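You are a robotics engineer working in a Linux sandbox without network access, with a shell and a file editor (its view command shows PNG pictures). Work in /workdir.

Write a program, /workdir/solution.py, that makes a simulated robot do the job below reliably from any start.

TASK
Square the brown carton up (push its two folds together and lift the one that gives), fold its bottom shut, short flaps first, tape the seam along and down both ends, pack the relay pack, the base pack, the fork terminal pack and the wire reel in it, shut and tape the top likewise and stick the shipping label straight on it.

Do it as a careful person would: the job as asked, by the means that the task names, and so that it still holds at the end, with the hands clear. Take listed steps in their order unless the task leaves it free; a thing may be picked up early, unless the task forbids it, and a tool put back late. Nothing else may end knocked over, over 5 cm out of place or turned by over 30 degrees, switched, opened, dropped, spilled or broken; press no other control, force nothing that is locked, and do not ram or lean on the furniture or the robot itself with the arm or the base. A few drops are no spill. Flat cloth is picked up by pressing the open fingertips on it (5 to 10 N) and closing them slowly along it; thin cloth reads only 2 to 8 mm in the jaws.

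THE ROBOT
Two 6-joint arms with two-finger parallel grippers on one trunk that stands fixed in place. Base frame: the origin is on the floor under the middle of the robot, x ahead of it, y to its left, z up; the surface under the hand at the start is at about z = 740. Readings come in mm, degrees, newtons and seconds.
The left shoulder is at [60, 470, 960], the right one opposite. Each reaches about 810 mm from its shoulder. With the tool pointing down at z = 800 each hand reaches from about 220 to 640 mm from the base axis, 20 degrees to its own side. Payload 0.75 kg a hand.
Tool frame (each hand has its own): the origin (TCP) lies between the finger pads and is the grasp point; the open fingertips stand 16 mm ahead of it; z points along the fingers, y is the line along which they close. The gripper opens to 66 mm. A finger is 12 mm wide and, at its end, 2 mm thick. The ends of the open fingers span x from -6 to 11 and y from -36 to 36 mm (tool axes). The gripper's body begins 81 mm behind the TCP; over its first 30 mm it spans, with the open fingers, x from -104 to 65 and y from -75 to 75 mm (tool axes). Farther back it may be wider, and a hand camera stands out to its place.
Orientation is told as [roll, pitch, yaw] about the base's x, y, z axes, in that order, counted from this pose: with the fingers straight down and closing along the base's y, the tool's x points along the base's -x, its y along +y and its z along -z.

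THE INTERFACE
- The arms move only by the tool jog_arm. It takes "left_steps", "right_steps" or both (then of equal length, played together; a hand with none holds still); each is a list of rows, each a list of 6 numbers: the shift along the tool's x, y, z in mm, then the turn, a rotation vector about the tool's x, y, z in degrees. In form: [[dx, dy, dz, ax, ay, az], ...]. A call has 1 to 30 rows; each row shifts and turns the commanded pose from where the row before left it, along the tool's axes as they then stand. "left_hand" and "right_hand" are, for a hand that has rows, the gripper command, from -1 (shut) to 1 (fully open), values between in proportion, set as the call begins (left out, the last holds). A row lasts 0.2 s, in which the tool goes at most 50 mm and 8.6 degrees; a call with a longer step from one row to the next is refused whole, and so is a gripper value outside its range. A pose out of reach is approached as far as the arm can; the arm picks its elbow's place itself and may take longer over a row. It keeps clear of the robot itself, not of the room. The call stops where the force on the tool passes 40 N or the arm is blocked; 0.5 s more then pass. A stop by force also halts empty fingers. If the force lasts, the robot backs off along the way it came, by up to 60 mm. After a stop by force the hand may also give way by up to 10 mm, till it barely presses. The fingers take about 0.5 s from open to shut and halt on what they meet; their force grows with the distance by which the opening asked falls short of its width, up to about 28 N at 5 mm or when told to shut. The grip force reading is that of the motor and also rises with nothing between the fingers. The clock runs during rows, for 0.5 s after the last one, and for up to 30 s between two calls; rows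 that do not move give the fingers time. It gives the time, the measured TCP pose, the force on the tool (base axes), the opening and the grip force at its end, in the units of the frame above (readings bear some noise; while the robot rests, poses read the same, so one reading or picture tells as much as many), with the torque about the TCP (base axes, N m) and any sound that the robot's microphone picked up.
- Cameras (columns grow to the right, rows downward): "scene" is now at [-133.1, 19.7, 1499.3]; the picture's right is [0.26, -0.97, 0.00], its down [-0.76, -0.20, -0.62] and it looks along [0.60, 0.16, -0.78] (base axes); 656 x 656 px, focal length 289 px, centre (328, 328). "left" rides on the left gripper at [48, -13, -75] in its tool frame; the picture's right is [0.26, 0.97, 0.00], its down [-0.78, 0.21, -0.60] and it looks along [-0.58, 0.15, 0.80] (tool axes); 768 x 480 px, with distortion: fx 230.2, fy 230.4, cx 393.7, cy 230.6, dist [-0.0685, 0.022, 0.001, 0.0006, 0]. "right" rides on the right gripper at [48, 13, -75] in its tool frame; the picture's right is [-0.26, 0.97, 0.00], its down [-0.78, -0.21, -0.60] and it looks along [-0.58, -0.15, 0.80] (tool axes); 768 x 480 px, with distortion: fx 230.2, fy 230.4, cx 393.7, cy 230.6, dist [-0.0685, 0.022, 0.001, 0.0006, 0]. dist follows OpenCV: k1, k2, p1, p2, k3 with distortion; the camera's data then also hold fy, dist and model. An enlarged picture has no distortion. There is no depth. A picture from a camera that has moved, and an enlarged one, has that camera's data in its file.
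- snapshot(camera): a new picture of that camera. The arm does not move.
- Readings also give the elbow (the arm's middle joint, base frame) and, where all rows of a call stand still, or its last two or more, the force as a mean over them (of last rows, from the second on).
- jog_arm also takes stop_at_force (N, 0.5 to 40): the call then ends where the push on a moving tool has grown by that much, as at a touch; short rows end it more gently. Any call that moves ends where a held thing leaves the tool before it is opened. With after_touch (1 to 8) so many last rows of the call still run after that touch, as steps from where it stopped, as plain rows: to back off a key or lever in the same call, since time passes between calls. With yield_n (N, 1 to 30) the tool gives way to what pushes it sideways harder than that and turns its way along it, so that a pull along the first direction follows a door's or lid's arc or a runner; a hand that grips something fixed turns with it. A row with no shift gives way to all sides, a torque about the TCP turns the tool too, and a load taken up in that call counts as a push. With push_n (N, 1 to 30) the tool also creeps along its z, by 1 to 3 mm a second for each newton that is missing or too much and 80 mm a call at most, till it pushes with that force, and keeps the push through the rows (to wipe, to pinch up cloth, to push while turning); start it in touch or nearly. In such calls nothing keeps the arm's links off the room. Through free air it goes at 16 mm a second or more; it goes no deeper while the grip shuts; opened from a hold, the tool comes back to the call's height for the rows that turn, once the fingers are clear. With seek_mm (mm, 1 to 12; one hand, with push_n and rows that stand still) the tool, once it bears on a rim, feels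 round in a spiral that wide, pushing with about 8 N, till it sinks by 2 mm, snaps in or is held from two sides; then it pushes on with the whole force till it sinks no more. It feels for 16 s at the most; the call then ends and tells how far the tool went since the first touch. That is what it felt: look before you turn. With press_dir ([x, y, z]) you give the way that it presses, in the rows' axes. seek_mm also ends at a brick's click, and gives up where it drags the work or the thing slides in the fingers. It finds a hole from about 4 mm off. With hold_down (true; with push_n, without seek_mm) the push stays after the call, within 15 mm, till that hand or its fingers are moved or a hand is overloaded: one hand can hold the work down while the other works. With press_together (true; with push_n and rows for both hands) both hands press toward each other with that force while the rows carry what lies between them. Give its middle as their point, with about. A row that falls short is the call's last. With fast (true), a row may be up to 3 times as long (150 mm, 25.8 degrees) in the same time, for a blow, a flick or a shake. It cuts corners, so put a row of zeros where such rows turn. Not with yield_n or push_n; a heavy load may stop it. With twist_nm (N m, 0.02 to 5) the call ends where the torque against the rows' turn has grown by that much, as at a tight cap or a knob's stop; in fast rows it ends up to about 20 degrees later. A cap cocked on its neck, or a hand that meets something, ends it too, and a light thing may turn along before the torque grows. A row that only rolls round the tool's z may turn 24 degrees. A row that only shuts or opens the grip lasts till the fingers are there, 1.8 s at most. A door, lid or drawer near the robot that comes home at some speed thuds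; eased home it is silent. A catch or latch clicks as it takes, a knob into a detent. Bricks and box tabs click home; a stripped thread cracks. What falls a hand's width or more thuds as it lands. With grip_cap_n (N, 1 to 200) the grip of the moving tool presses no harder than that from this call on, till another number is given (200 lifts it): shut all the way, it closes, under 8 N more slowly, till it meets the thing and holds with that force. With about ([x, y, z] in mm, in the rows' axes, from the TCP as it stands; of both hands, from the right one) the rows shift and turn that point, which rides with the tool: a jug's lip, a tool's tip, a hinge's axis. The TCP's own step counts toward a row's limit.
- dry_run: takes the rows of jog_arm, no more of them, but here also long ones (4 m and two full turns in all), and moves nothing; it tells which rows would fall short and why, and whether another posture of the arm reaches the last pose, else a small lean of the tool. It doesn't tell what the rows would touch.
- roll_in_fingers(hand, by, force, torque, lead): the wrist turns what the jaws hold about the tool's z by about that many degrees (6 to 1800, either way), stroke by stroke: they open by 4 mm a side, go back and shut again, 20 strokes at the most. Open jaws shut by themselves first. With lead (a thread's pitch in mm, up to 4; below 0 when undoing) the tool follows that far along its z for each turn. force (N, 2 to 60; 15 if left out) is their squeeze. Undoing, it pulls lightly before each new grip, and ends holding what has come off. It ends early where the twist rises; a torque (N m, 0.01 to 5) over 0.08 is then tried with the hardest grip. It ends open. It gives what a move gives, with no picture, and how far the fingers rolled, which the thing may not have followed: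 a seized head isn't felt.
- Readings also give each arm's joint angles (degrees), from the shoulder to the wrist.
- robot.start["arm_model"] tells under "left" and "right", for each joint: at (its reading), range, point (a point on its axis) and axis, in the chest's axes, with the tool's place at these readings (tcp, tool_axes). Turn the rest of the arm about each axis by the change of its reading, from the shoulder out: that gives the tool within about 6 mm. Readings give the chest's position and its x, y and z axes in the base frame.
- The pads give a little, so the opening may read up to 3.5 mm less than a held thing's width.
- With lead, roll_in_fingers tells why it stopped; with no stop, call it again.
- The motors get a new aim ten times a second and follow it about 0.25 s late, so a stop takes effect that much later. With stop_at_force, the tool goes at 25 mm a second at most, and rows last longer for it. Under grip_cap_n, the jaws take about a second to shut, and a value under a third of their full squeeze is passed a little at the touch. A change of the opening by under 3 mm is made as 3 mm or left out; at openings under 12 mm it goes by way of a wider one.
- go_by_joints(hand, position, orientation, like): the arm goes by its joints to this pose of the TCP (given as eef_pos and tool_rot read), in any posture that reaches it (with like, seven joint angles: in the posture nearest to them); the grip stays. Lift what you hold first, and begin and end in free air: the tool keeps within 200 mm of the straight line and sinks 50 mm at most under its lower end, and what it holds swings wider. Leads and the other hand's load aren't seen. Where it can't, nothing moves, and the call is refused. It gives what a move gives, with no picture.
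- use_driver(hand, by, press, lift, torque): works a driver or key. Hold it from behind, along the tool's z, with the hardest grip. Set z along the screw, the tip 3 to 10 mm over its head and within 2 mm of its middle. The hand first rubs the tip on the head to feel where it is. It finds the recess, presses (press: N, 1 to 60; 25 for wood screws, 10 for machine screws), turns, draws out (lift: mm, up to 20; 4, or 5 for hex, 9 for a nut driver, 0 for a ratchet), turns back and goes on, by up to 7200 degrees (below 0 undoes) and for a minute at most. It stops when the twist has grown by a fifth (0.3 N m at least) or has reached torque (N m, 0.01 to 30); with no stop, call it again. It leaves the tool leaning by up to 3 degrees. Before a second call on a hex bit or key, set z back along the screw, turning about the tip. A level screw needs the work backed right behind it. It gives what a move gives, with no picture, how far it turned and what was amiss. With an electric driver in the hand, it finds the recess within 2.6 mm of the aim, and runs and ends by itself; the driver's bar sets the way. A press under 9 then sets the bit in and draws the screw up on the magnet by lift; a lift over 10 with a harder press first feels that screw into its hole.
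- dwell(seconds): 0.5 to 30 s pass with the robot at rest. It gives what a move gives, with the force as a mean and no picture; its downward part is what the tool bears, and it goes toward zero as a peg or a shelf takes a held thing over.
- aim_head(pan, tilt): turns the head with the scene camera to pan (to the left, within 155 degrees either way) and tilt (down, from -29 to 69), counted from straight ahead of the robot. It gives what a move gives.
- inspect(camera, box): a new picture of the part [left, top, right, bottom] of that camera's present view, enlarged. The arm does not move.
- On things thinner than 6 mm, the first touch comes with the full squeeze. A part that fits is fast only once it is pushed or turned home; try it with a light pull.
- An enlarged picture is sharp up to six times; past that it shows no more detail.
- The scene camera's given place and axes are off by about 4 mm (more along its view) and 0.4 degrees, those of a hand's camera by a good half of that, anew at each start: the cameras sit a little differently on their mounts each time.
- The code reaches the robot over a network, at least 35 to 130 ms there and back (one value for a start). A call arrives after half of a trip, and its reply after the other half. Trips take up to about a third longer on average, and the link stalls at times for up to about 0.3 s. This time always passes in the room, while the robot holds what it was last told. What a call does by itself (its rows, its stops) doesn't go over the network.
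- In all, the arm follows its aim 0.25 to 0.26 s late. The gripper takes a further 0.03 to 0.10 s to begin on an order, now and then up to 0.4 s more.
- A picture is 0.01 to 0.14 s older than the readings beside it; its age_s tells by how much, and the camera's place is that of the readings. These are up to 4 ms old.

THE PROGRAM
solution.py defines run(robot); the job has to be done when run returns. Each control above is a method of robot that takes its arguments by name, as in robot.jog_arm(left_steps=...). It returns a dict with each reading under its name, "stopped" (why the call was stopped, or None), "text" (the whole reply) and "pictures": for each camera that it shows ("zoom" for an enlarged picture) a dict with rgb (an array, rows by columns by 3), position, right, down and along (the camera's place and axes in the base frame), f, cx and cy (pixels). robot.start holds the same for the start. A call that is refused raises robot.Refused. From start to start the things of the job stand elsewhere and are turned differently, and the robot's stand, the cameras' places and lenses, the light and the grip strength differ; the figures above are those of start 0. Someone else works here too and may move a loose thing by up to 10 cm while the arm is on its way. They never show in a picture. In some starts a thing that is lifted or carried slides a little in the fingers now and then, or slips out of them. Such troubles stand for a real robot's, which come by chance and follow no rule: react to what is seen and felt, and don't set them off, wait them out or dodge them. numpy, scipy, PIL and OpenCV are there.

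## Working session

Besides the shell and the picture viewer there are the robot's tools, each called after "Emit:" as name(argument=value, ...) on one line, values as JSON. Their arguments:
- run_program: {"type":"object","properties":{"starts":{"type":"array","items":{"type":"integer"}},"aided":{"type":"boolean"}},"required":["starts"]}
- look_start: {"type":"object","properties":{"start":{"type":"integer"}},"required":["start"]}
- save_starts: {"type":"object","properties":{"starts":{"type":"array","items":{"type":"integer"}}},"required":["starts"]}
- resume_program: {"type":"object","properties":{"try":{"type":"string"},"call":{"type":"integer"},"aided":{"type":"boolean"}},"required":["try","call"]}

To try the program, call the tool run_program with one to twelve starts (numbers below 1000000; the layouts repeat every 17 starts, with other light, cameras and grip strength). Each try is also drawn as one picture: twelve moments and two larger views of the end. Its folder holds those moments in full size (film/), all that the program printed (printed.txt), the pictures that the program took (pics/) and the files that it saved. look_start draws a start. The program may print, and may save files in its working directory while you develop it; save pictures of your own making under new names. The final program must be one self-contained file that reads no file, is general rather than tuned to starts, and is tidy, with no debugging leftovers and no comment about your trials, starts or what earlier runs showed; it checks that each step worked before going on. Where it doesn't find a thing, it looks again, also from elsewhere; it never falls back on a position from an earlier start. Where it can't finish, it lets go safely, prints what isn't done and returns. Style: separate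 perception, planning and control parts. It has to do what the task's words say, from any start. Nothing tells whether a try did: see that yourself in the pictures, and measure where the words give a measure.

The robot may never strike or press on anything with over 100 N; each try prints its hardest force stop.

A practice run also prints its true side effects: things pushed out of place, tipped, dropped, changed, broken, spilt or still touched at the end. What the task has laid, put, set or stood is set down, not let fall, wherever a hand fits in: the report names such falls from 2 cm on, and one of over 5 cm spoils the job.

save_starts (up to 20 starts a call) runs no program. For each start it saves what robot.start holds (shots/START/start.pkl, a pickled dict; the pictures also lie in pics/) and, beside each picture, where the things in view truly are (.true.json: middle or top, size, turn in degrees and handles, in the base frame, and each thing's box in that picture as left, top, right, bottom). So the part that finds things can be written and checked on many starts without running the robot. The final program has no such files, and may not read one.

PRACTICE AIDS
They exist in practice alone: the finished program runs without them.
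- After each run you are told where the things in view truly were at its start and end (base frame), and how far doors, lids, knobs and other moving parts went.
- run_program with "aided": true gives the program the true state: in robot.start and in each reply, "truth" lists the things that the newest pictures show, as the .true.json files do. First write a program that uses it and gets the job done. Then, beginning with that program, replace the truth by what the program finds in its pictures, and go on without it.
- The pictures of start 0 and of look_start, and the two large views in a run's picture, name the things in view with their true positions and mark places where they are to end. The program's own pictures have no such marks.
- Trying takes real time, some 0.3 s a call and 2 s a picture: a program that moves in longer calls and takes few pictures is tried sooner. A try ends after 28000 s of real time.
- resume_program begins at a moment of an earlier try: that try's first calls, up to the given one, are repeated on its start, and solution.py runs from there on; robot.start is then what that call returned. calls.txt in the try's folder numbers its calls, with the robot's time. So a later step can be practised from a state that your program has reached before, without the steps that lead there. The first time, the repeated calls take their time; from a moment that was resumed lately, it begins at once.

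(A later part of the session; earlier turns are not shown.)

View /workdir/v/a.png

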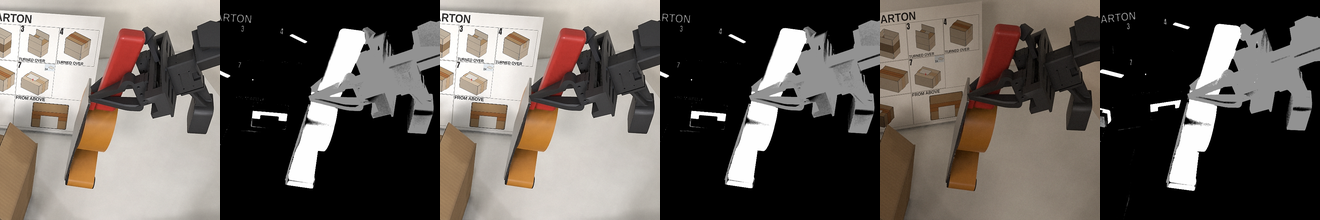

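```bash
cd /workdir && wc -l src/*.py && cat solution.py && cat dev/h.py && cat dev/ed.py
```

```text
   225 src/10_geometry.py
   120 src/20_models.py
   220 src/30_perception.py
   204 src/35_finding.py
   136 src/40_planning.py
   144 src/42_room.py
   196 src/44_carton.py
    66 src/46_tape.py
    69 src/47_packing.py
    85 src/48_places.py
   290 src/50_control.py
    66 src/55_eyes.py
   463 src/60_job.py
    12 src/90_run.py
  2296 total
import sys;sys.path.insert(0,'/workdir/dev')
import h
def run(robot): h.go(robot,setbacks=5)
"""dev harness: go(robot, until, resume=(run,stage))"""
import sys,pickle,time,glob,traceback,os;sys.path.insert(0,'/workdir/dev')
import sol
from sol import *
from PIL import Image
np.set_printoptions(precision=1,suppress=True,linewidth=200)
class Spy:
    def __init__(s,robot,n=0):
        s.robot=robot;s.start=robot.start;s.Refused=robot.Refused;s.n=n;s.truth={};s.log=open('log.txt','w');s.job=None;s.clock=0
    def note(s,*a): print(*a,file=s.log,flush=True)
    def where(s):
        f=sys._getframe();o=[]
        while f:
            if isinstance(f.f_locals.get('self'),Job) and f.f_code.co_name!='persist': o.append(f'{f.f_code.co_name}:{f.f_lineno}')
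            f=f.f_back
        return o[0] if o else ''
    def carton(s,all=False):
        o=[]
        for k,t in s.truth.items():
            if k.startswith('brown carton') and (all or t['n']==s.n):
                if 'now' in t:
                    if abs(t['now'])>.9 and 'right wall' not in k and 'back wall' not in k: o.append(''.join(w[0] if w!='back' else 'k' for w in k.split()[2:4])+f"={t['now']:.0f}")
                    elif 'back wall' in k: o.append(f"kw={180-t['now']:.0f}")
                elif 'centre' in t: o.append(f"C{np.int32(t['centre'])} y{t['yaw']:.0f} t{t['tilt']}")
        return ' '.join(sorted(o))
    def roller(s,P):
        t=s.truth.get('red tape gun');c=[v for k,v in s.truth.items() if k=='brown carton']
        if not t or t['n']!=s.n or not c: return ''
        G=P@inverse(s.job.hold);d=np.array(t['handles'][0])-t['centre'];R=Rotation.align_vectors([d/length(d),G[:3,2]],[np.array([-93.5,-16.2,0])/94.9,Z],weights=[100,1])[0].as_matrix()
        T=make_pose(t['centre'],R);rim=s.job.carton.rim;c=c[0];W=shift(*c['centre'])@rz(yaw_of(rim)+wrap(c['yaw']-yaw_of(rim),180))
        rim=min((W@shift(0,k*76.5,50.7) for k in (1,-1)),key=lambda r:length(r[:3,3]-rim[:3,3]));L=inverse(rim)@T
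        return f" TRUE{np.int32(np.round(place(L,ROLLER)))} d{step_between(G,T)[5]:.0f} lean{math.degrees(math.asin(L[2,2])):.0f}/{math.degrees(math.asin(L[0,2])):.0f}"
    def __getattr__(s,name):
        def f(**k):
            try: r=getattr(s.robot,name)(**k)
            except s.Refused as e: s.note('REFUSED',name,s.where(),str(e)[:200]);raise
            s.n+=1;s.clock=r.get('clock',s.clock)
            for t in r.get('truth') or []: s.truth[t['name']]=dict(t,n=s.n)
            ex=[l[:200] for l in r['text'].split('\n') if not l.startswith(('left_','right_','chest','head p','clock','stops so far','left joints','right joints'))]
            o=''
            if name=='jog_arm' and s.job:
                for h in SIDE:
                    if h+'_steps' in k:
                        P=hand_pose(h,np.delete(r[h+'_joint angles'],2)+s.job.robot.arms[h].offset);o+=f" {h[0]}{np.int32(np.round(P[:3,3]-TABLE*Z))} o{r[h+'_opening']:.0f}"
                        if s.job.robot.arms[h].contact.any(): o+=f" rol{np.int32(np.round(place(inverse(s.job.carton.rim)@P,s.job.robot.arms[h].contact)))} q{np.int32(r[h+'_joint angles'][4:])}"+s.roller(P)
            if name=='inspect': ex=[]
            if name!='go_by_joints' or ex: s.note(s.n,f't{s.clock:.0f}',name[:4],s.where(),o,s.carton() if name!='inspect' else '',*ex)
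            return r
        return f
def patch(spy):
    look=Robot.look
    def mylook(self,name,points):
        v=look(self,name,points);os.makedirs('v',exist_ok=True);Image.fromarray(v.rgb).save(f'v/{spy.n:04d}.png')
        pickle.dump((dict(f=v.focal,cx=v.centre[0]+.5,cy=v.centre[1]+.5),v.camera,v.cast,dict(spy.truth),{h:a.joints for h,a in self.arms.items()}),open(f'v/{spy.n:04d}.pkl','wb'));return v
    Robot.look=mylook
    req=sol.require
    def myreq(fit,what,*a,**k): spy.note('   fit',what,fit.values if len(fit.values)<14 else fit.values[21:],f'{fit.seen:.2f} {fit.agreement:.2f}');return req(fit,what,*a,**k)
    sol.require=myreq
def save(job,spy,tag):
    job.robot.link=None
    for v in job.robot.lenses.values(): v.__dict__.pop('colours',None)
    pickle.dump((job,spy.n,spy.truth,tag),open(f'ck_{spy.n}.pkl','wb'));job.robot.link=spy;spy.note('== checkpoint',spy.n,tag)
def begin(robot,resume=None):
    if resume:
        job,n,truth,tag=pickle.load(open(glob.glob(f'/workdir/runs/{resume[0]}*/ck_{resume[1]}.pkl')[0],'rb'));spy=Spy(robot,n);spy.truth=truth;job.robot.link=spy
        class L: start=pickle.load(open('/workdir/shots/0/start.pkl','rb'))
        J=Job(L)
        for a,b in ((job,J),(job.robot,J.robot),(job.eyes,J.eyes),*((job.robot.arms[h],J.robot.arms[h]) for h in SIDE)):
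            for k,v in b.__dict__.items(): a.__dict__.setdefault(k,v)
    else: spy=Spy(robot);job=Job(spy);tag=0
    spy.job=job;patch(spy);return job,spy,tag
class Halt(Exception): pass
def go(robot,until=99,resume=None,setbacks=99,prep=None,attempts=None):
    t0=time.time();job,spy,first=begin(robot,resume);left=[setbacks];marks=[]
    if prep: prep(job,spy)
    try:
        for i,(name,step,n) in enumerate(job.steps()):
            if not first<=i<=until: continue
            marks.append(f'{i}:')
            def wrapped():
                save(job,spy,i);marks[-1]+=f'{spy.n},'
                try: return step()
                except Setback as e:
                    tb=[f'{f.name}:{f.lineno}' for f in traceback.extract_tb(e.__traceback__)[1:4]]
                    print('setback',spy.n,e,*tb);spy.note('SETBACK',e);left[0]-=1
                    if left[0]<0: raise Halt
                    raise
            job.persist(wrapped,attempts or n);save(job,spy,i+1)
        if until==99: job.back_off()
        print('DONE')
    except (Halt,Setback) as e: print('GAVE UP',name,e)
    finally: print(*marks,'end',spy.n,f'{time.time()-t0:.0f}s')
    return job,spy
def fine(rows):
    """split jog calls into short ones for closer logging"""
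    def prep(job,spy):
        orig=spy.robot
        class R:
            Refused=orig.Refused
            def __getattr__(s,n): return getattr(orig,n)
        call=Robot.call
        def mycall(self,tool,**k):
            keys=[x for x in k if x.endswith('_steps')]
            if tool!='jog_arm': return call(self,tool,**k)
            H=''
            for i in range(0,len(k[keys[0]]),rows):
                r=call(self,tool,**{**k,**{x:k[x][i:i+rows] for x in keys}});h=''.join(l+'\n' for l in r['text'].splitlines() if l.startswith('heard'));r=dict(stopped=r['stopped'],text=H+r['text']);H+=h
                if r['stopped']:
                    import re
                    r=dict(r,stopped=re.sub(r'row (\d+)',lambda m:f'row {int(m[1])+i}',r['stopped']));break
            return r
        Robot.call=mycall
    return prep
def sub(f,a,b,n=1):
    import glob
    f=glob.glob(f'/workdir/src/{f}*')[0];s=open(f).read();assert s.count(a)>=1,(f,a);assert n==0 or s.count(a)==n,(f,a,s.count(a));open(f,'w').write(s.replace(a,b))
def put(f,name,text):
    """replace a top-level def or a method"""
    import glob,re
    f=glob.glob(f'/workdir/src/{f}*')[0];s=open(f).read();m=re.search(rf'^( *)def {name}\(',s,re.M);assert m,name;ind=len(m[1])
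    L=s[m.start():].split('\n');k=1
    while k<len(L) and (not L[k].strip() or len(L[k])-len(L[k].lstrip())>ind): k+=1
    while not L[k-1].strip(): k-=1
    open(f,'w').write(s[:m.start()]+text.strip('\n')+'\n'+'\n'.join(L[k:]))
def add(f,text,method=False):
    import glob
    f=glob.glob(f'/workdir/src/{f}*')[0];s=open(f).read().rstrip('\n');open(f,'w').write(s+('\n\n' if method else '\n\n\n')+text.strip('\n')+'\n\n\n')
```

```bash
cd /workdir && cat src/60_job.py
```

```text
# ----------------------------------------------------------------------------------------------
# The job
# ----------------------------------------------------------------------------------------------

class Job:
    """Each step looks, returns True if its work is seen to be done, and otherwise makes one attempt at it."""

    def __init__(self, link):
        self.robot = Robot(link)
        self.eyes = Eyes(self.robot)
        self.bench = self.label = self.gun = self.gun_home = self.hold = self.sleeve = self.carton = None
        self.items = {}
        self.attempt = 0
        self.is_far_end_taped = False

    def steps(self):
        return [("looking over the table", self.look_over_table, 3),
                ("making room for the carton", self.make_room, 16),
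                ("drawing the carton to the middle", self.draw_carton_in, 7),
                ("squaring the carton up", self.square_up, 6),
                ("standing the carton up", self.stand_carton_up, 4),
                *self.sealing_steps("bottom"),
                ("turning the carton over", self.turn_over, 4),
                ("spreading the top flaps", self.spread_flaps, 5),
                *((f"packing the {name}", functools.partial(self.pack, name), 8) for name in PACKING),
                *self.sealing_steps("top"),
                ("sticking the label on", self.stick_label, 4),
                ("pressing the label down", self.press_label, 3)]

    def sealing_steps(self, end):
        return [(f"placing the carton to shut its {end}", self.place_for_sealing, 5),
                (f"folding the short {end} flaps", self.fold_short_flaps, 5),
                (f"folding the long {end} flaps", self.fold_long_flaps, 4),
                (f"taping the {end}", self.tape, 8)]

    def persist(self, step, attempts):
        reason = Setback("it did not come out right")
        for attempt in range(attempts):
            self.attempt = attempt
            try:
                if step():
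                    return
            except Setback as setback:
                reason = setback
                self.back_off()
        raise reason

    def back_off(self):
        self.robot.let_go(TABLE + 280)

    def is_placed(self, pose, goal):
        return is_near(pose, goal, 10 + 3 * self.attempt, 4 + 2 * self.attempt)

    @property
    def fixed(self):
        return fixtures(self.bench, self.label, self.gun)

    @property
    def obstacles(self):
        return self.fixed + list(self.items.values())

    def look_over_table(self):
        robot, eyes = self.robot, self.eyes
        robot.lift(SIDE, TABLE + 260)
        robot.park()
        robot.start_cameras()
        sleeve = eyes.sleeve()
        self.calibrate_on(sleeve.pose, eyes.bench(sleeve))
        self.sleeve, self.gun, self.label = eyes.sleeve(), eyes.lying_gun(), eyes.fed_label()
        self.bench, self.gun_home = eyes.bench(self.sleeve), self.gun
        self.items = {name: eyes.item(name, self.gun) for name in ITEMS}
        return True

    def calibrate_on(self, flat, bench):
        robot = self.robot
        region = place(flat, block((-190, 190), (-330, 180), (0,)))
        scene, sightings = robot.look("scene", region), []
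        for hand, arm in robot.arms.items():
            for joints in viewing_postures(hand, robot.mounts[hand], region.mean(0), 7):
                robot.swing(hand, route_between(hand, arm.goal, joints, TABLE + 160))
                robot.wait(0.5)
                sightings.append((hand, arm.joints, robot.look(hand, region)))
            robot.park(hand)
        fit, mounts, offsets = calibrate(scene, spot_of(flat), sightings, robot.mounts, bench.near)
        require(fit, "flat carton", 0.4, 0.88 - 0.05 * self.attempt)
        robot.adopt_calibration(mounts, offsets, sightings)

    def find_item(self, name):
        """Looks for an item and tells whether it is where it was thought to be."""
        before = self.items[name]
        self.items[name] = now = self.eyes.item(name, self.gun, self.carton, before.pose)
        turn = 0 if ITEMS[name].is_round else wrap(yaw_of(now.pose) - yaw_of(before.pose), 180)
        return length(now.pose[:3, 3] - before.pose[:3, 3]) < 3 and abs(turn) < 5

    def take_item(self, name, hand, grasp, onward, above, waiting=TABLE + 85):
        robot = self.robot
        way = way_in(grasp)
        robot.approach({hand: way + onward}, above)
        robot.move({hand: [raised(way[0], waiting)]}, FAST, {hand: 66})
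        robot.settle(hand)
        if not self.find_item(name):
            raise Setback(f"the {name} was moved")
        robot.move({hand: way}, SLOW)
        robot.take(hand, name, self.items[name].size[1], squeeze=9)

    def make_room(self):
        robot = self.robot
        flat = Thing(self.sleeve.pose @ shift(y=-75), (254, 372, 12))
        for name in sorted(self.items, key=lambda name: -self.items[name].pose[1, 3]):
            others = [thing for other, thing in self.items.items() if other != name]
            if not plan_setting_aside(self.items[name], self.bench, others, self.fixed + [flat]):
                continue
            self.find_item(name)
            plan = plan_setting_aside(self.items[name], self.bench, others, self.fixed + [flat])
            if plan:
                hand, grasp, path = plan
                robot.park(other_hand(hand))
                self.take_item(name, hand, grasp, path, TABLE + 120)
                robot.move({hand: path[:-2]})
                robot.move({hand: path[-2:]}, SLOW)
                robot.grip({hand: 66})
                robot.move({hand: [path[-1] @ shift(z=-35), raised(path[-1] @ shift(z=-45), TABLE + 130)]})
                self.items[name] = Thing(on_table(*path[-1][:2, 3], 0), self.items[name].size)
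                self.find_item(name)
                return False
        robot.park()
        return all([self.find_item(name) for name in self.items])

    def draw_carton_in(self):
        robot = self.robot
        self.sleeve = self.eyes.sleeve(self.sleeve)
        goal = squaring_place(self.bench, self.obstacles)
        if is_near(self.sleeve.pose, goal, 8 + 2 * self.attempt, 2 + self.attempt):
            return True
        paths = dragging_paths(dragging_way(self.sleeve.pose, goal, self.obstacles))
        robot.approach(paths, TABLE + 120)
        robot.move(part_of(paths, 0, 1), grip=dict.fromkeys(paths, 66))
        robot.move(paths, SLOW)
        robot.lift(paths, TABLE + 150)
        self.sleeve = self.sleeve._replace(pose=goal)
        return False

    def square_up(self):
        self.sleeve = self.eyes.sleeve(self.sleeve)
        if self.sleeve.rise > 74:
            return True
        if self.attempt:
            self.persist(self.draw_carton_in, 7)
        self.lift_fold(self.sleeve)
        self.sleeve = self.eyes.sleeve(self.sleeve._replace(rise=35))
        if self.sleeve.rise < 20:
            raise Setback("the fold did not stay up")
        self.bend_past_square(self.sleeve)
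        return False

    def lift_fold(self, sleeve):
        robot = self.robot
        closing, ajar = closing_in_paths(sleeve), Sleeve(sleeve.pose, max(AJAR, sleeve.rise))
        lifting = lifting_paths(*ajar)
        robot.approach({hand: closing[hand] + lifting[hand] for hand in SIDE}, TABLE + 190)
        robot.move(part_of(closing, 0, 1), grip=dict.fromkeys(SIDE, 50))
        robot.settle(*SIDE)
        robot.move(closing, CREEP)
        for push in (17, 23, 29):
            robot.move(by_hand([pushing_folds(*ajar, push)]), CREEP)
            if has_given(self.eyes.close_up(ajar.pose, sleeve_shape(ajar.rise), 50), ajar):
                break
        else:
            robot.move({hand: path[:1:-1] for hand, path in closing.items()}, CREEP)
            raise Setback("neither fold gives")
        robot.move(lifting, 6)
        robot.wait(12)
        robot.move(by_hand([{"left": pushing_folds(sleeve.pose, 90, 0)["left"],
                             "right": shift(*sleeve.pose[:3, 1] * -130) @ robot.arms["right"].aim}]), 10)

    def bend_past_square(self, sleeve):
        """Card springs back, so the walls are held well past upright until their creases have set."""
        robot, left = self.robot, self.robot.arms["left"]
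        rising = [astride_fold(*sleeve) @ shift(z=-45), astride_fold(*sleeve), *raising_path(*sleeve, 96)]
        robot.lift(["right"], TABLE + 170)
        robot.approach({"right": rising + raising_path(sleeve.pose, 96, WALL_OVERBEND)}, TABLE + 170)
        robot.move({"right": rising[:1]}, grip={"right": 26})
        for _ in range(3):
            robot.move({"right": rising}, SLOW)
            sleeve = self.eyes.sleeve(sleeve._replace(rise=90))
            rising = raising_path(*sleeve, 99)[-1:]
            if sleeve.rise > 87:
                break
        robot.move({"left": [shift(0, out, up) @ left.aim for out, up in ((20, 15), (25, 70), (140, 190))]})
        robot.move({"right": raising_path(sleeve.pose, 99, WALL_OVERBEND)}, 10)
        robot.wait(CREASE_SECONDS)
        robot.move({"right": [*(astride_fold(sleeve.pose, rise, 149) for rise in steps(WALL_OVERBEND, 80, 10)),
                              astride_fold(sleeve.pose, 60, 240)]}, 10)
        self.sleeve = sleeve._replace(rise=85)

    def see_carton(self):
        self.carton = self.eyes.carton(self.carton)
        return self.carton

    def carry_between_hands(self, paths, goal):
        robot = self.robot
        coming, carrying, going = paths
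        robot.approach({hand: coming[hand] + carrying[hand] for hand in SIDE}, TABLE + 200)
        robot.move(coming, grip=dict.fromkeys(SIDE, 66))
        robot.settle(*SIDE)
        robot.move(carrying, 12)
        self.carton = goal
        robot.move(going, 12)

    def carry_by_flaps(self, goal, hold_seconds=0.5):
        robot = self.robot
        paths = carrying_paths(self.carton, goal)
        above = self.carton.rim[2, 3] + 100
        robot.lift(SIDE, above)
        robot.approach(paths, above)
        robot.move(part_of(paths, 0, 1), grip=dict.fromkeys(SIDE, 55))
        robot.move(part_of(paths, 1, 2), 12)
        robot.grip(dict.fromkeys(SIDE, 0), 15)
        if not all(1 < arm.opening < 9 for arm in robot.arms.values()):
            raise Setback("a long flap is not between the fingers")
        robot.move(part_of(paths, 2, -1), 10)
        self.carton = self.carton._replace(pose=goal.pose)
        robot.wait(hold_seconds)
        robot.grip(dict.fromkeys(SIDE, 55))
        robot.move(part_of(paths, -1))
        robot.lift(SIDE, above)
        robot.park()

    def stand_carton_up(self):
        if self.carton is None:
            self.sleeve = self.eyes.sleeve(self.sleeve)
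            goal = Carton(standing_place(self.bench, self.obstacles), False, OPEN)
            self.carry_between_hands(standing_up_paths(self.sleeve, goal), goal)
        return bool(self.see_carton())

    def place_for_sealing(self):
        carton = self.see_carton()
        goal = carton._replace(pose=sealing_place(carton, self.bench, self.obstacles, self.label))
        if self.is_placed(carton.pose, goal.pose):
            return True
        self.carry_by_flaps(goal)
        return False

    def fold_short_flaps(self):
        robot, carton = self.robot, self.see_carton()
        if min(carton.short_flaps) > 84 - 4 * self.attempt:
            return True
        paths = short_flap_paths(carton.rim)
        above = carton.rim[2, 3] + 100
        robot.approach(paths, above)
        robot.move(part_of(paths, 0, 2), grip=dict.fromkeys(SIDE, 60))
        robot.move(part_of(paths, 2), SLOW)
        robot.grip(dict.fromkeys(SIDE, 21), 12)
        robot.wait(CREASE_SECONDS)
        near, far = (CREASE_SHARE * short_flap_bend(carton.rim, arm.pose, arm.opening) for arm in robot.arms.values())
        self.carton = carton.with_short_flaps(far, near)
        robot.grip(dict.fromkeys(SIDE, 60))
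        robot.lift(SIDE, above)
        robot.park()
        return False

    def fold_long_flaps(self):
        """The flaps would spring up again, so the left hand stays on them."""
        robot, carton = self.robot, self.see_carton()
        above = carton.rim[2, 3] + 85
        if min(carton.long_flaps) < 80:
            paths = long_flap_paths(carton)
            robot.approach({**paths, "left": paths["left"] + holding_path(carton.rim)}, above)
            robot.move(part_of(paths, 0, 2), grip=dict.fromkeys(SIDE, 66))
            robot.move(part_of(paths, 2), SLOW)
            self.carton = carton.with_long_flaps(CREASED, CREASED)
            robot.wait(CREASE_SECONDS)
            robot.move({"left": holding_path(carton.rim)[:1], "right": [Press(paths["right"][-1].pose, -8 * Z)]}, 12)
            carton = self.eyes.carton(carton._replace(flaps=(90, CREASED, 90, 90)))
        else:
            robot.approach({"left": holding_path(carton.rim)}, above)
        holding = holding_path(carton.rim)
        robot.move({"left": holding[:2]}, grip={"left": 50})
        robot.settle("left")
        robot.move({"left": holding[2:]}, SLOW)
        robot.lift(["right"], above)
        robot.park("right")
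        carton = self.eyes.carton(carton._replace(flaps=SHUT))
        if min(carton.long_flaps) < 80:
            raise Setback("the long flaps are not held down")
        self.carton = carton
        return True

    def tape(self):
        robot, aside = self.robot, (0, 0, 5, -5, 9, -9)[self.attempt % 6]
        if not robot.arms["left"].force.any():
            carton = self.see_carton()
            if self.is_far_end_taped and not tape_gaps(self.eyes.view_of(carton), carton):
                self.gun, self.is_far_end_taped = self.eyes.lying_gun(self.gun), False
                return True
            self.persist(self.fold_long_flaps, 3)
        self.take_gun()
        self.adopt_hold(self.seen_hold(place(gun_beside(self.carton), ROLLER)))
        self.run_tape(aside)
        robot.put_back("right")
        robot.lift(["right"], TABLE + 150)
        robot.park("right")
        return False

    def take_gun(self):
        robot, arm = self.robot, self.robot.arms["right"]
        self.gun = gun = self.eyes.lying_gun(self.gun)
        grasp = gun @ GUN_TAKEN
        robot.swing("right", route_between("right", arm.goal, postures("right", shift(z=110) @ grasp)[0], TABLE + 120))
        robot.move({"right": [shift(z=60) @ grasp]}, grip={"right": 55})
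        robot.settle("right")
        self.gun = self.eyes.lying_gun(gun)
        if not is_near(gun, self.gun, 8, 6):
            raise Setback("the tape gun was moved")
        robot.move({"right": [grasp]}, SLOW)
        robot.take("right", "tape gun", GUN_WIDTH, 14, 5)
        self.adopt_hold(GUN_HANGING)
        robot.move({"right": [shift(z=110) @ grasp]}, SLOW)
        robot.grip({"right": 0})
        if abs(arm.opening - GUN_WIDTH) > 5:
            raise Setback("the tape gun has turned in the fingers")
        robot.move({"right": [shift(z=190) @ grasp]})
        self.gun = self.gun_home
        arm.taken_at = nearest_posture("right", self.gun @ shift(-GUN_CREEP) @ GUN_TAKEN, arm.taken_at)

    def adopt_hold(self, hold):
        arm = self.robot.arms["right"]
        self.hold = hold
        arm.load, arm.contact = (GUN_WEIGHT, place(inverse(hold), 20 * X)), place(inverse(hold), ROLLER)

    def seen_hold(self, roller):
        """The gun turns in the fingers under its weight and when pressed, so it is held up to the camera."""
        robot, arm = self.robot, self.robot.arms["right"]
        robot.sweep("right", postures("right", showing_gun(roller, robot.mounts["scene"]) @ self.hold)[0])
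        rough = arm.pose @ inverse(self.hold)
        return inverse(fit_held_gun(self.eyes.close_up(rough, GUN_WITH_TAPE, 45), rough)) @ arm.pose

    def roller_stray(self, roller):
        """How far to the left of its place in the hold the roller has swung."""
        with contextlib.suppress(Setback):
            return place(self.hold @ inverse(self.seen_hold(roller)), ROLLER)[2]
        return 0

    def run_tape(self, aside):
        """Tape is heard to rip off the roll as it is laid, and to snap where the strip ends."""
        robot, rim = self.robot, self.carton.rim
        above = rim[2, 3] + 70
        beside = shift(z=above - TABLE - 200) @ gun_beside(self.carton) @ self.hold
        strokes = tape_strokes(rim, self.hold, aside)
        robot.move({"right": [beside]}, FAST)
        robot.sweep("right", postures("right", strokes["far end"].coming[0])[0])
        heard = self.roll(strokes["far end"]).split("snap")[-1]
        strokes = tape_strokes(rim, self.hold, aside, self.roller_stray(place(rim, (HALF_LENGTH + 10, 0, 50))))
        robot.sweep("right", postures("right", strokes["first stretch"].coming[0])[1])
        heard_on_top = self.roll(strokes["first stretch"])
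        if "rip" not in heard_on_top:
            raise Setback("no tape was laid on the seam")
        self.is_far_end_taped |= "rip" in heard and "snap" not in heard_on_top
        robot.move({"left": steadying_path(rim)}, 12)
        self.roll(strokes["second stretch"])
        self.roll(strokes["near end"])
        robot.lift(["left"], above)
        robot.park("left")
        robot.sweep("right", postures("right", beside)[0])

    def roll(self, stroke):
        """The right hand follows as the gun gives in its fingers, and the left one takes up the push on a wall."""
        robot, (left, right) = self.robot, self.robot.arms.values()
        if stroke.coming:
            robot.move({"right": stroke.coming}, 12)
            robot.settle("right", tolerance=3)
        (start, push), (end, _) = stroke.rolling
        resting, bracing = (Press(left.aim, left.force - share * push * (1, 1, 0)) for share in (0, 1))
        heard = robot.move({"right": [Press(start, push)], "left": [bracing]}, 6)
        given = shift(*stroke.give * np.clip((right.free_aim() - right.aim)[:3, 3] @ push / length(push), -15, 15))
        return heard + robot.move({"right": [Press(given @ start, push), Press(given @ end, push), *stroke.going],
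                                   "left": [bracing, bracing, resting]}, 6)

    def turn_over(self):
        if not self.carton.is_upright:
            goal = Carton(packing_place(self.bench, self.fixed, self.items), True, OPEN)
            self.carry_between_hands(turning_over_paths(self.see_carton(), goal), goal)
            self.robot.lift(SIDE, TABLE + 210)
        return bool(self.see_carton())

    def spread_flaps(self):
        carton = self.see_carton()
        goal = carton._replace(pose=packing_place(self.bench, self.fixed, self.items))
        if self.is_placed(carton.pose, goal.pose):
            goal = carton
            if max(carton.long_flaps) < -30:
                return True
        self.carry_by_flaps(goal.with_long_flaps(FLAP_SPREAD, FLAP_SPREAD), CREASE_SECONDS)
        self.carton = goal.with_long_flaps(FLAP_SPREAD * CREASE_SHARE, FLAP_SPREAD * CREASE_SHARE)
        return False

    def is_packed(self, name):
        carton, berth = self.see_carton(), PACKING[name]
        try:
            self.find_item(name)
        except Setback:
            if shows_in_carton(self.eyes.view_of(carton), ITEMS[name], carton):
                return True
            raise
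        pose = self.items[name].pose
        return carton.holds(pose) and abs(carton.local(pose)[0] - berth.position[0]) < berth.slack + self.attempt ** 3 / 8

    def pack(self, name):
        if self.is_packed(name):
            del self.items[name]
            return True
        robot, carton, thing = self.robot, self.carton, self.items[name]
        grasp, path = plan_packing(name, thing, carton, [other for other in self.obstacles if other is not thing])
        above = TABLE + OVER_FLAPS
        self.take_item(name, "left", grasp, path, above, above if carton.holds(thing.pose) else TABLE + 85)
        robot.move({"left": path[:-3]})
        robot.settle("left", tolerance=2)
        robot.move({"left": path[-3:]}, SLOW)
        if not is_near(robot.arms["left"].pose, path[-1].pose, 26, 15):
            raise Setback(f"the {name} does not go down into the carton")
        robot.grip({"left": min(66, thing.size[1] + 8)})
        self.items[name] = Thing(carton.pose @ shift(*PACKING[name].position) @ rz(90), thing.size)
        over = lowering_path(name, thing, carton)[0]
        robot.move({"left": [path[-1].pose @ shift(z=-45)]}, SLOW)
        robot.move({"left": [over, shift(y=200) @ over]}, FAST)
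        return False

    def stick_label(self):
        robot = self.robot
        self.label = self.eyes.fed_label(self.label)
        peeling, laying = peeling_path(self.label), laying_path(self.see_carton())
        robot.approach({"left": peeling + laying}, TABLE + 150)
        robot.move({"left": peeling[:2]}, grip={"left": 40})
        robot.settle("left")
        robot.move({"left": peeling[2:3]}, 6)
        robot.take("left", "label", 0, 10)
        robot.move({"left": peeling[3:]}, 6)
        robot.move({"left": laying[:2]})
        if self.eyes.is_label_fed(self.label):
            robot.grip({"left": 40})
            raise Setback("the label has stayed on its feeder")
        robot.settle("left")
        robot.move({"left": laying[2:-2]}, CREEP)
        robot.grip({"left": 8})
        robot.move({"left": laying[-2:]}, 6)
        robot.lift(["left"], TABLE + 180)
        robot.park()
        return True

    def press_label(self):
        robot, carton = self.robot, self.see_carton()
        path = dabbing_path(fit_stuck_label(self.eyes.view_of(carton), carton))
        robot.approach({"left": path}, TABLE + 170)
        robot.move({"left": path[:1]}, grip={"left": 56})
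        robot.move({"left": path}, 6)
        robot.lift(["left"], TABLE + 180)
        robot.park()
        carton = self.see_carton()
        if not is_near(fit_stuck_label(self.eyes.view_of(carton), carton), carton.rim @ LABEL_PLACE, 45, 8):
            raise Setback("the label does not lie straight")
        return True
```

```bash
cd /workdir && cat src/50_control.py src/55_eyes.py src/90_run.py
```

```text
# ----------------------------------------------------------------------------------------------
# Control
# ----------------------------------------------------------------------------------------------

FRICTION_LAG = np.array([0.2, 0.22, 0.17, 0.12, 0.11, 0.28])
LAG_PER_TORQUE = 0.067
SAG_PER_TORQUE = np.array([0, 0.161, 0.148, 0.39, 0.43, 0])
JOINT_YIELD = np.degrees(1 / np.array([60, 250, 220, 25, 37, 12]))
PARKED = np.array([-8.0, -25, 105, 0, 85, 0])
HEAD_PAN, HEAD_TILT = -8, 54
FAST, BRISK, SLOW, CREEP = 35, 18, 8, 4


class Arm:
    """What is known of one arm: where it is meant to be, what it was told, and how its readings err."""

    def __init__(self, hand, reading):
        self.hand = hand
        self.offset = np.zeros(6)
        self.trim = np.zeros(6)
        self.contact = np.zeros(3)
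        self.load = (0, np.zeros(3))
        self.taken_at = None
        self.update(reading)
        self.adopt_reading()

    def update(self, reading):
        turn = Rotation.from_euler("xyz", reading[f"{self.hand}_tool_rot"], degrees=True).as_matrix()
        self.tcp = make_pose(reading[f"{self.hand}_eef_pos"], turn) @ ry(180)
        self.read_joints = np.delete(reading[f"{self.hand}_joint angles"], 2)
        self.opening = reading[f"{self.hand}_opening"]

    def adopt_reading(self):
        self.goal, self.force, self.sent, self.fallen_short = self.joints, np.zeros(3), self.tcp, 0

    def unload(self):
        self.contact, self.load, self.taken_at = np.zeros(3), (0, np.zeros(3)), None

    @property
    def is_holding(self):
        return self.taken_at is not None

    @property
    def joints(self):
        return self.read_joints + self.offset

    @property
    def pose(self):
        return hand_pose(self.hand, self.joints)

    @property
    def aim(self):
        return hand_pose(self.hand, self.goal)

    def free_aim(self):
        """The aim, moved along the force to where the hand was held up."""
        way = self.force / max(length(self.force), 1e-9)
        return shift(*way * (way @ (place(self.pose, self.contact) - place(self.aim, self.contact)))) @ self.aim

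    def shortfall(self):
        return length(place(self.pose, self.contact) - place(self.free_aim(), self.contact))

    def command(self, joints, force, direction):
        """The TCP pose to ask for, so that the soft joints get to their angles and press with a force."""
        give = JOINT_YIELD * (lever_arms(self.hand, joints, self.contact) @ force
                              + lever_arms(self.hand, joints, self.load[1]) @ Z * self.load[0])
        weight = weight_torques(self.hand, joints)
        lag = (FRICTION_LAG + LAG_PER_TORQUE * np.abs(weight)) * direction
        asked = joints - self.offset + self.trim + give + lag - SAG_PER_TORQUE * weight
        return hand_pose(self.hand, asked) @ inverse(TIPS_FROM_TCP)

    def commands(self, track, start):
        """The TCP poses for a track of joint angles and forces, ending at rest."""
        poses, direction = [], np.zeros(6)
        for joints, force in track:
            direction = np.clip(direction + (joints - start) / 0.12, -1, 1)
            poses.append(self.command(joints, force, direction))
            start = joints
        return poses + [poses[-1], self.command(*track[-1], 0)]


class Robot:
    """Moves the hands to true poses and takes pictures with true camera poses."""

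    def __init__(self, link):
        self.link = link
        self.arms = {hand: Arm(hand, link.start) for hand in SIDE}
        self.lenses = {}
        self.mounts = {}

    def call(self, tool, **arguments):
        reply = getattr(self.link, tool)(**arguments)
        if "left_eef_pos" in reply:
            for arm in self.arms.values():
                arm.update(reply)
        return reply

    def wait(self, seconds):
        self.call("dwell", seconds=seconds)

    def start_cameras(self):
        self.call("aim_head", pan=HEAD_PAN, tilt=HEAD_TILT)
        for name in ("scene", "left", "right"):
            picture = self.call("snapshot", camera=name)["pictures"][name]
            carrier = self.arms[name].tcp @ TIPS_FROM_TCP if name in SIDE else np.eye(4)
            self.mounts[name] = inverse(carrier) @ camera_pose(picture)
            self.lenses[name] = View(picture, camera_pose(picture))
        self.lenses["scene"].cast = self.lenses["scene"].table_colour()

    def adopt_calibration(self, mounts, offsets, sightings):
        self.mounts = mounts
        for hand, arm in self.arms.items():
            arm.offset, arm.goal = arm.offset + offsets[hand], arm.goal + offsets[hand]
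            self.lenses[hand].cast = np.median([view.table_colour() for name, _, view in sightings if name == hand], 0)

    def aim_head(self, pan, tilt):
        lens = self.lenses["scene"]
        correction = inverse(lens.camera) @ self.mounts["scene"]
        self.call("aim_head", pan=pan, tilt=tilt)
        lens.camera = camera_pose(self.call("snapshot", camera="scene")["pictures"]["scene"])
        self.mounts["scene"] = lens.camera @ correction

    @contextlib.contextmanager
    def head_turned(self):
        self.aim_head(HEAD_PAN + 10, HEAD_TILT + 10)
        try:
            yield
        finally:
            self.aim_head(HEAD_PAN, HEAD_TILT)

    def look(self, name, points):
        """An enlarged view, by one camera, of the region that some points span."""
        camera = (self.arms[name].pose if name in SIDE else np.eye(4)) @ self.mounts[name]
        lens = self.lenses[name]
        pixels = lens.pixels(np.reshape(points, (-1, 3)), camera)
        size = np.array(lens.rgb.shape[1::-1])
        low = np.clip(pixels.min(0), 0, size - 60)
        high = np.clip(pixels.max(0), low + 60, size)
        reply = self.call("inspect", camera=name, box=[int(edge) for edge in (*low, *high)])
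        return View(reply["pictures"]["zoom"], camera, lens.cast)

    def follow(self, tracks, grip=None, starts=None, **options):
        """Plays tracks of equal length and returns what was heard on the way."""
        poses = {hand: self.arms[hand].commands(track, starts[hand] if starts else self.arms[hand].goal)
                 for hand, track in tracks.items()}
        for hand, width in (grip or {}).items():
            options[f"{hand}_hand"] = width / 33 - 1
            if width:
                self.arms[hand].unload()
        heard = ""
        while any(poses.values()):
            poses = split_long_rows({hand: [self.arms[hand].sent, *path] for hand, path in poses.items()})
            rows = {f"{hand}_steps": [step_between(*pair).tolist() for pair in itertools.pairwise(path[:31])]
                    for hand, path in poses.items()}
            reply = self.call("jog_arm", **rows, **options)
            short = re.search(r"out of reach.*?row (\d+)", reply["text"])
            played = int(short[1]) if short else 30
            for hand, path in poses.items():
                self.arms[hand].sent = path[:played + 1][-1]
            played = min(played, self.check_reply(reply, tracks))
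            poses = {hand: path[played + 1:] for hand, path in poses.items()}
            heard += "".join(line for line in reply["text"].splitlines() if line.startswith("heard"))
        for hand, track in tracks.items():
            self.arms[hand].goal, self.arms[hand].force = track[-1]
        return heard

    def check_reply(self, reply, moved):
        """How many rows were played. Card that slides out of open fingers stops a call too, but does no harm."""
        stop = reply["stopped"] or ""
        slid_out = re.search(r"row (\d+).*held thing left", stop)
        if slid_out and not any(self.arms[hand].is_holding for hand in moved):
            for arm in self.arms.values():
                arm.sent = arm.tcp
            return int(slid_out[1]) - 1
        for hand, *shortfall in re.findall(r"(left|right) hand out of.*?short by ([\d.]+) mm and ([\d.]+)", reply["text"]):
            self.arms[hand].fallen_short += max(map(float, shortfall))
        if stop or any(self.arms[hand].fallen_short > 8 for hand in moved):
            for hand in SIDE if stop else moved:
                self.arms[hand].adopt_reading()
                if slid_out:
                    self.arms[hand].unload()
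            raise Setback("something slipped from the fingers" if slid_out else "a hand did not get along its way")
        return 30

    def move(self, paths, speed=BRISK, grip=None):
        """Moves hands together in straight lines through their waypoints, by `speed` mm a row."""
        starts = {hand: (self.arms[hand].goal, self.arms[hand].force) for hand in paths}
        return self.follow(straight_tracks(starts, paths, speed), grip)

    def sweep(self, hand, joints):
        """Takes a loaded hand gently to another posture, with its point of contact on a straight line."""
        arm = self.arms[hand]
        self.follow(sweeping_track(hand, arm.goal, joints, arm.contact))
        if np.abs(arm.joints - arm.goal).max() > 40:
            arm.adopt_reading()
            raise Setback(f"the {hand} wrist did not turn as planned")

    def leave(self, paths, speed=BRISK, grip=None):
        """Moves hands off what they pressed on, dropping the trim that the load called for."""
        for hand in paths:
            self.arms[hand].trim = np.zeros(6)
        self.move(paths, speed, grip)

    def swing(self, hand, route, splits=2):
        """Moves a hand through sets of joint angles, in smaller steps where a step is refused."""
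        arm = self.arms[hand]
        for joints in route:
            arm.trim, arm.force = np.zeros(6), np.zeros(3)
            tcp = arm.command(joints, arm.force, 0)
            turn = Rotation.from_matrix((tcp @ ry(180))[:3, :3]).as_euler("xyz", degrees=True)
            try:
                reply = self.call("go_by_joints", hand=hand, position=tcp[:3, 3].tolist(), orientation=turn.tolist(),
                                  like=np.insert(joints - arm.offset, 2, 0).tolist())
            except self.link.Refused as refusal:
                if not splits:
                    raise Setback(f"the {hand} arm cannot take up its posture") from refusal
                self.swing(hand, [(arm.goal + joints) / 2, joints], splits - 1)
            else:
                arm.goal, arm.sent, arm.fallen_short = joints, tcp, 0
                self.check_reply(reply, [hand])

    def settle(self, *hands, tolerance=1.5):
        """Trims away what hands have fallen short by, but not along the way in which they press."""
        for _ in range(4):
            arms = [arm for arm in map(self.arms.get, hands) if arm.shortfall() > tolerance]
            if not arms:
                return
            for arm in arms:
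                wanted = nearest_posture(arm.hand, arm.free_aim(), arm.goal)
                arm.trim = np.clip(arm.trim + 0.7 * (wanted - arm.joints), -4, 4)
            self.follow({arm.hand: [(arm.goal, arm.force)] for arm in arms},
                        starts={arm.hand: arm.joints for arm in arms})

    def grip(self, widths, squeeze=200):
        tracks = {hand: [(self.arms[hand].goal, self.arms[hand].force)] * (2 if squeeze > 30 else 7)
                  for hand in widths}
        self.follow(tracks, widths, grip_cap_n=squeeze)

    def take(self, hand, what, width, squeeze=200, tolerance=8):
        self.grip({hand: 0}, squeeze)
        if abs(self.arms[hand].opening - width) > tolerance:
            raise Setback(f"the {what} is not between the fingers")
        self.arms[hand].taken_at = self.arms[hand].goal

    def approach(self, paths, above):
        """Swings hands to over the start of their paths, in postures that suit the whole of them."""
        for hand, path in paths.items():
            joints = best_posture(hand, [raised(pose_of(path[0]), above), *path])
            self.swing(hand, route_between(hand, self.arms[hand].goal, joints, above))

    def lift(self, hands, above, speed=BRISK):
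        self.move({hand: [raised(self.arms[hand].aim, above)] for hand in hands}, speed)

    def park(self, *hands):
        """Swings raised hands out of the scene camera's way."""
        for hand in hands or SIDE:
            if length(self.arms[hand].goal - PARKED) > 12:
                self.swing(hand, route_by_parking(self.arms[hand].goal, PARKED))

    def put_back(self, hand):
        """Takes what a hand holds over the carton's height and sets it down where it was taken from."""
        arm = self.arms[hand]
        taken = hand_pose(hand, arm.taken_at)
        self.leave({hand: [shift(z=max(1, TABLE + OVER_FLAPS - place(arm.aim, arm.contact)[2])) @ arm.aim]})
        self.sweep(hand, nearest_posture(hand, shift(z=OVER_FLAPS - 15) @ taken, arm.taken_at))
        self.move({hand: [shift(z=110) @ taken]})
        self.move({hand: [shift(z=2) @ taken]}, SLOW)
        arm.unload()
        self.move({hand: [shift(z=-2) @ taken]}, SLOW)
        self.grip({hand: min(66, arm.opening + 34)})
        self.move({hand: [taken @ shift(z=-45)]})

    def let_go(self, above):
        """Puts back what is held, draws the hands off and parks them, as far as each of these can be done."""
        for hand, arm in self.arms.items():
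            for _ in range(2):
                with contextlib.suppress(Setback):
                    if arm.is_holding:
                        self.put_back(hand)
        for hand, arm in self.arms.items():
            for back, up in ((25, 10), (0, 30), (50, 0)):
                with contextlib.suppress(Setback):
                    if lowest_point(arm.aim) < above:
                        self.grip({hand: min(66, arm.opening + 20)})
                        clear = shift(z=up) @ arm.aim @ shift(z=-back)
                        self.leave({hand: [clear, raised(clear, above)]})
                    self.park(hand)
                    break


class Eyes:
    """Takes the pictures in which things are found, and looks again from elsewhere where one is missed."""

    WHOLE_TABLE = block((200, 760), (-820, 520), (TABLE,))

    def __init__(self, robot):
        self.robot = robot
        self.near_edge = 0

    def overview(self):
        return self.robot.look("scene", self.WHOLE_TABLE)

    def close_up(self, pose, shape, margin):
        points = place(pose, np.reshape(shape, (-1, 3)))
        return self.robot.look("scene", points[:, None] + block((-margin, margin), (-margin, margin), (0,)))

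    def find(self, fit, spot, expected):
        """Fits a thing where it is expected, else where it is spotted, at last with the head turned."""
        def look():
            if expected is not None:
                with contextlib.suppress(Setback):
                    return fit(expected)
            return fit(spot(self.overview()))

        with contextlib.suppress(Setback):
            return look()
        with self.robot.head_turned():
            return look()

    def item(self, name, gun, carton=None, expected=None):
        def fit(pose):
            around = carton if carton and carton.holds(pose) else None
            return fit_item(self.close_up(pose, 20 * Z, 85), ITEMS[name], pose, around)

        known = shape_of(*place(gun, GUN), *(carton.bodies() if carton else ()))
        return self.find(fit, lambda view: spot_item(view, ITEMS[name], known), expected)

    def fed_label(self, expected=None):
        return self.find(lambda pose: fit_fed_label(self.close_up(pose, FEEDER, 55), pose), spot_feeder, expected)

    def lying_gun(self, expected=None):
        return self.find(lambda pose: fit_lying_gun(self.close_up(pose, GUN, 50), pose), spot_gun, expected)

    def sleeve(self, expected=None):
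        def fit(rough):
            return fit_sleeve(self.close_up(rough.pose, sleeve_shape(rough.rise), 60), rough, self.near_edge)

        return self.find(fit, lambda view: spot_sleeve(view, self.near_edge), expected)

    def bench(self, sleeve):
        bench = find_bench(self.overview(), place(sleeve.pose, FLAT_CARTON))
        self.near_edge = bench.near
        return bench

    def view_of(self, carton):
        return self.close_up(np.eye(4), carton.bodies(), 60)

    def carton(self, expected):
        return self.find(lambda rough: fit_carton(self.view_of(rough), rough, self.near_edge),
                         lambda view: spot_carton(view, expected, self.near_edge), expected)

    def is_label_fed(self, label):
        spots = place(label, block(range(0, 50, 2), range(-30, 31, 2), (FEEDER_HEIGHT,)))
        return colour_share(self.close_up(label, FEEDER, 55), "white", spots) > 0.4


def run(robot):
    job = Job(robot)
    remaining = job.steps()
    while remaining:
        name, step, attempts = remaining[0]
        try:
            job.persist(step, attempts)
        except Setback as setback:
            print(f"Stopped while {name}: {setback}. Not done: {', '.join(entry[0] for entry in remaining)}.")
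            break
        remaining.pop(0)
    job.back_off()
```

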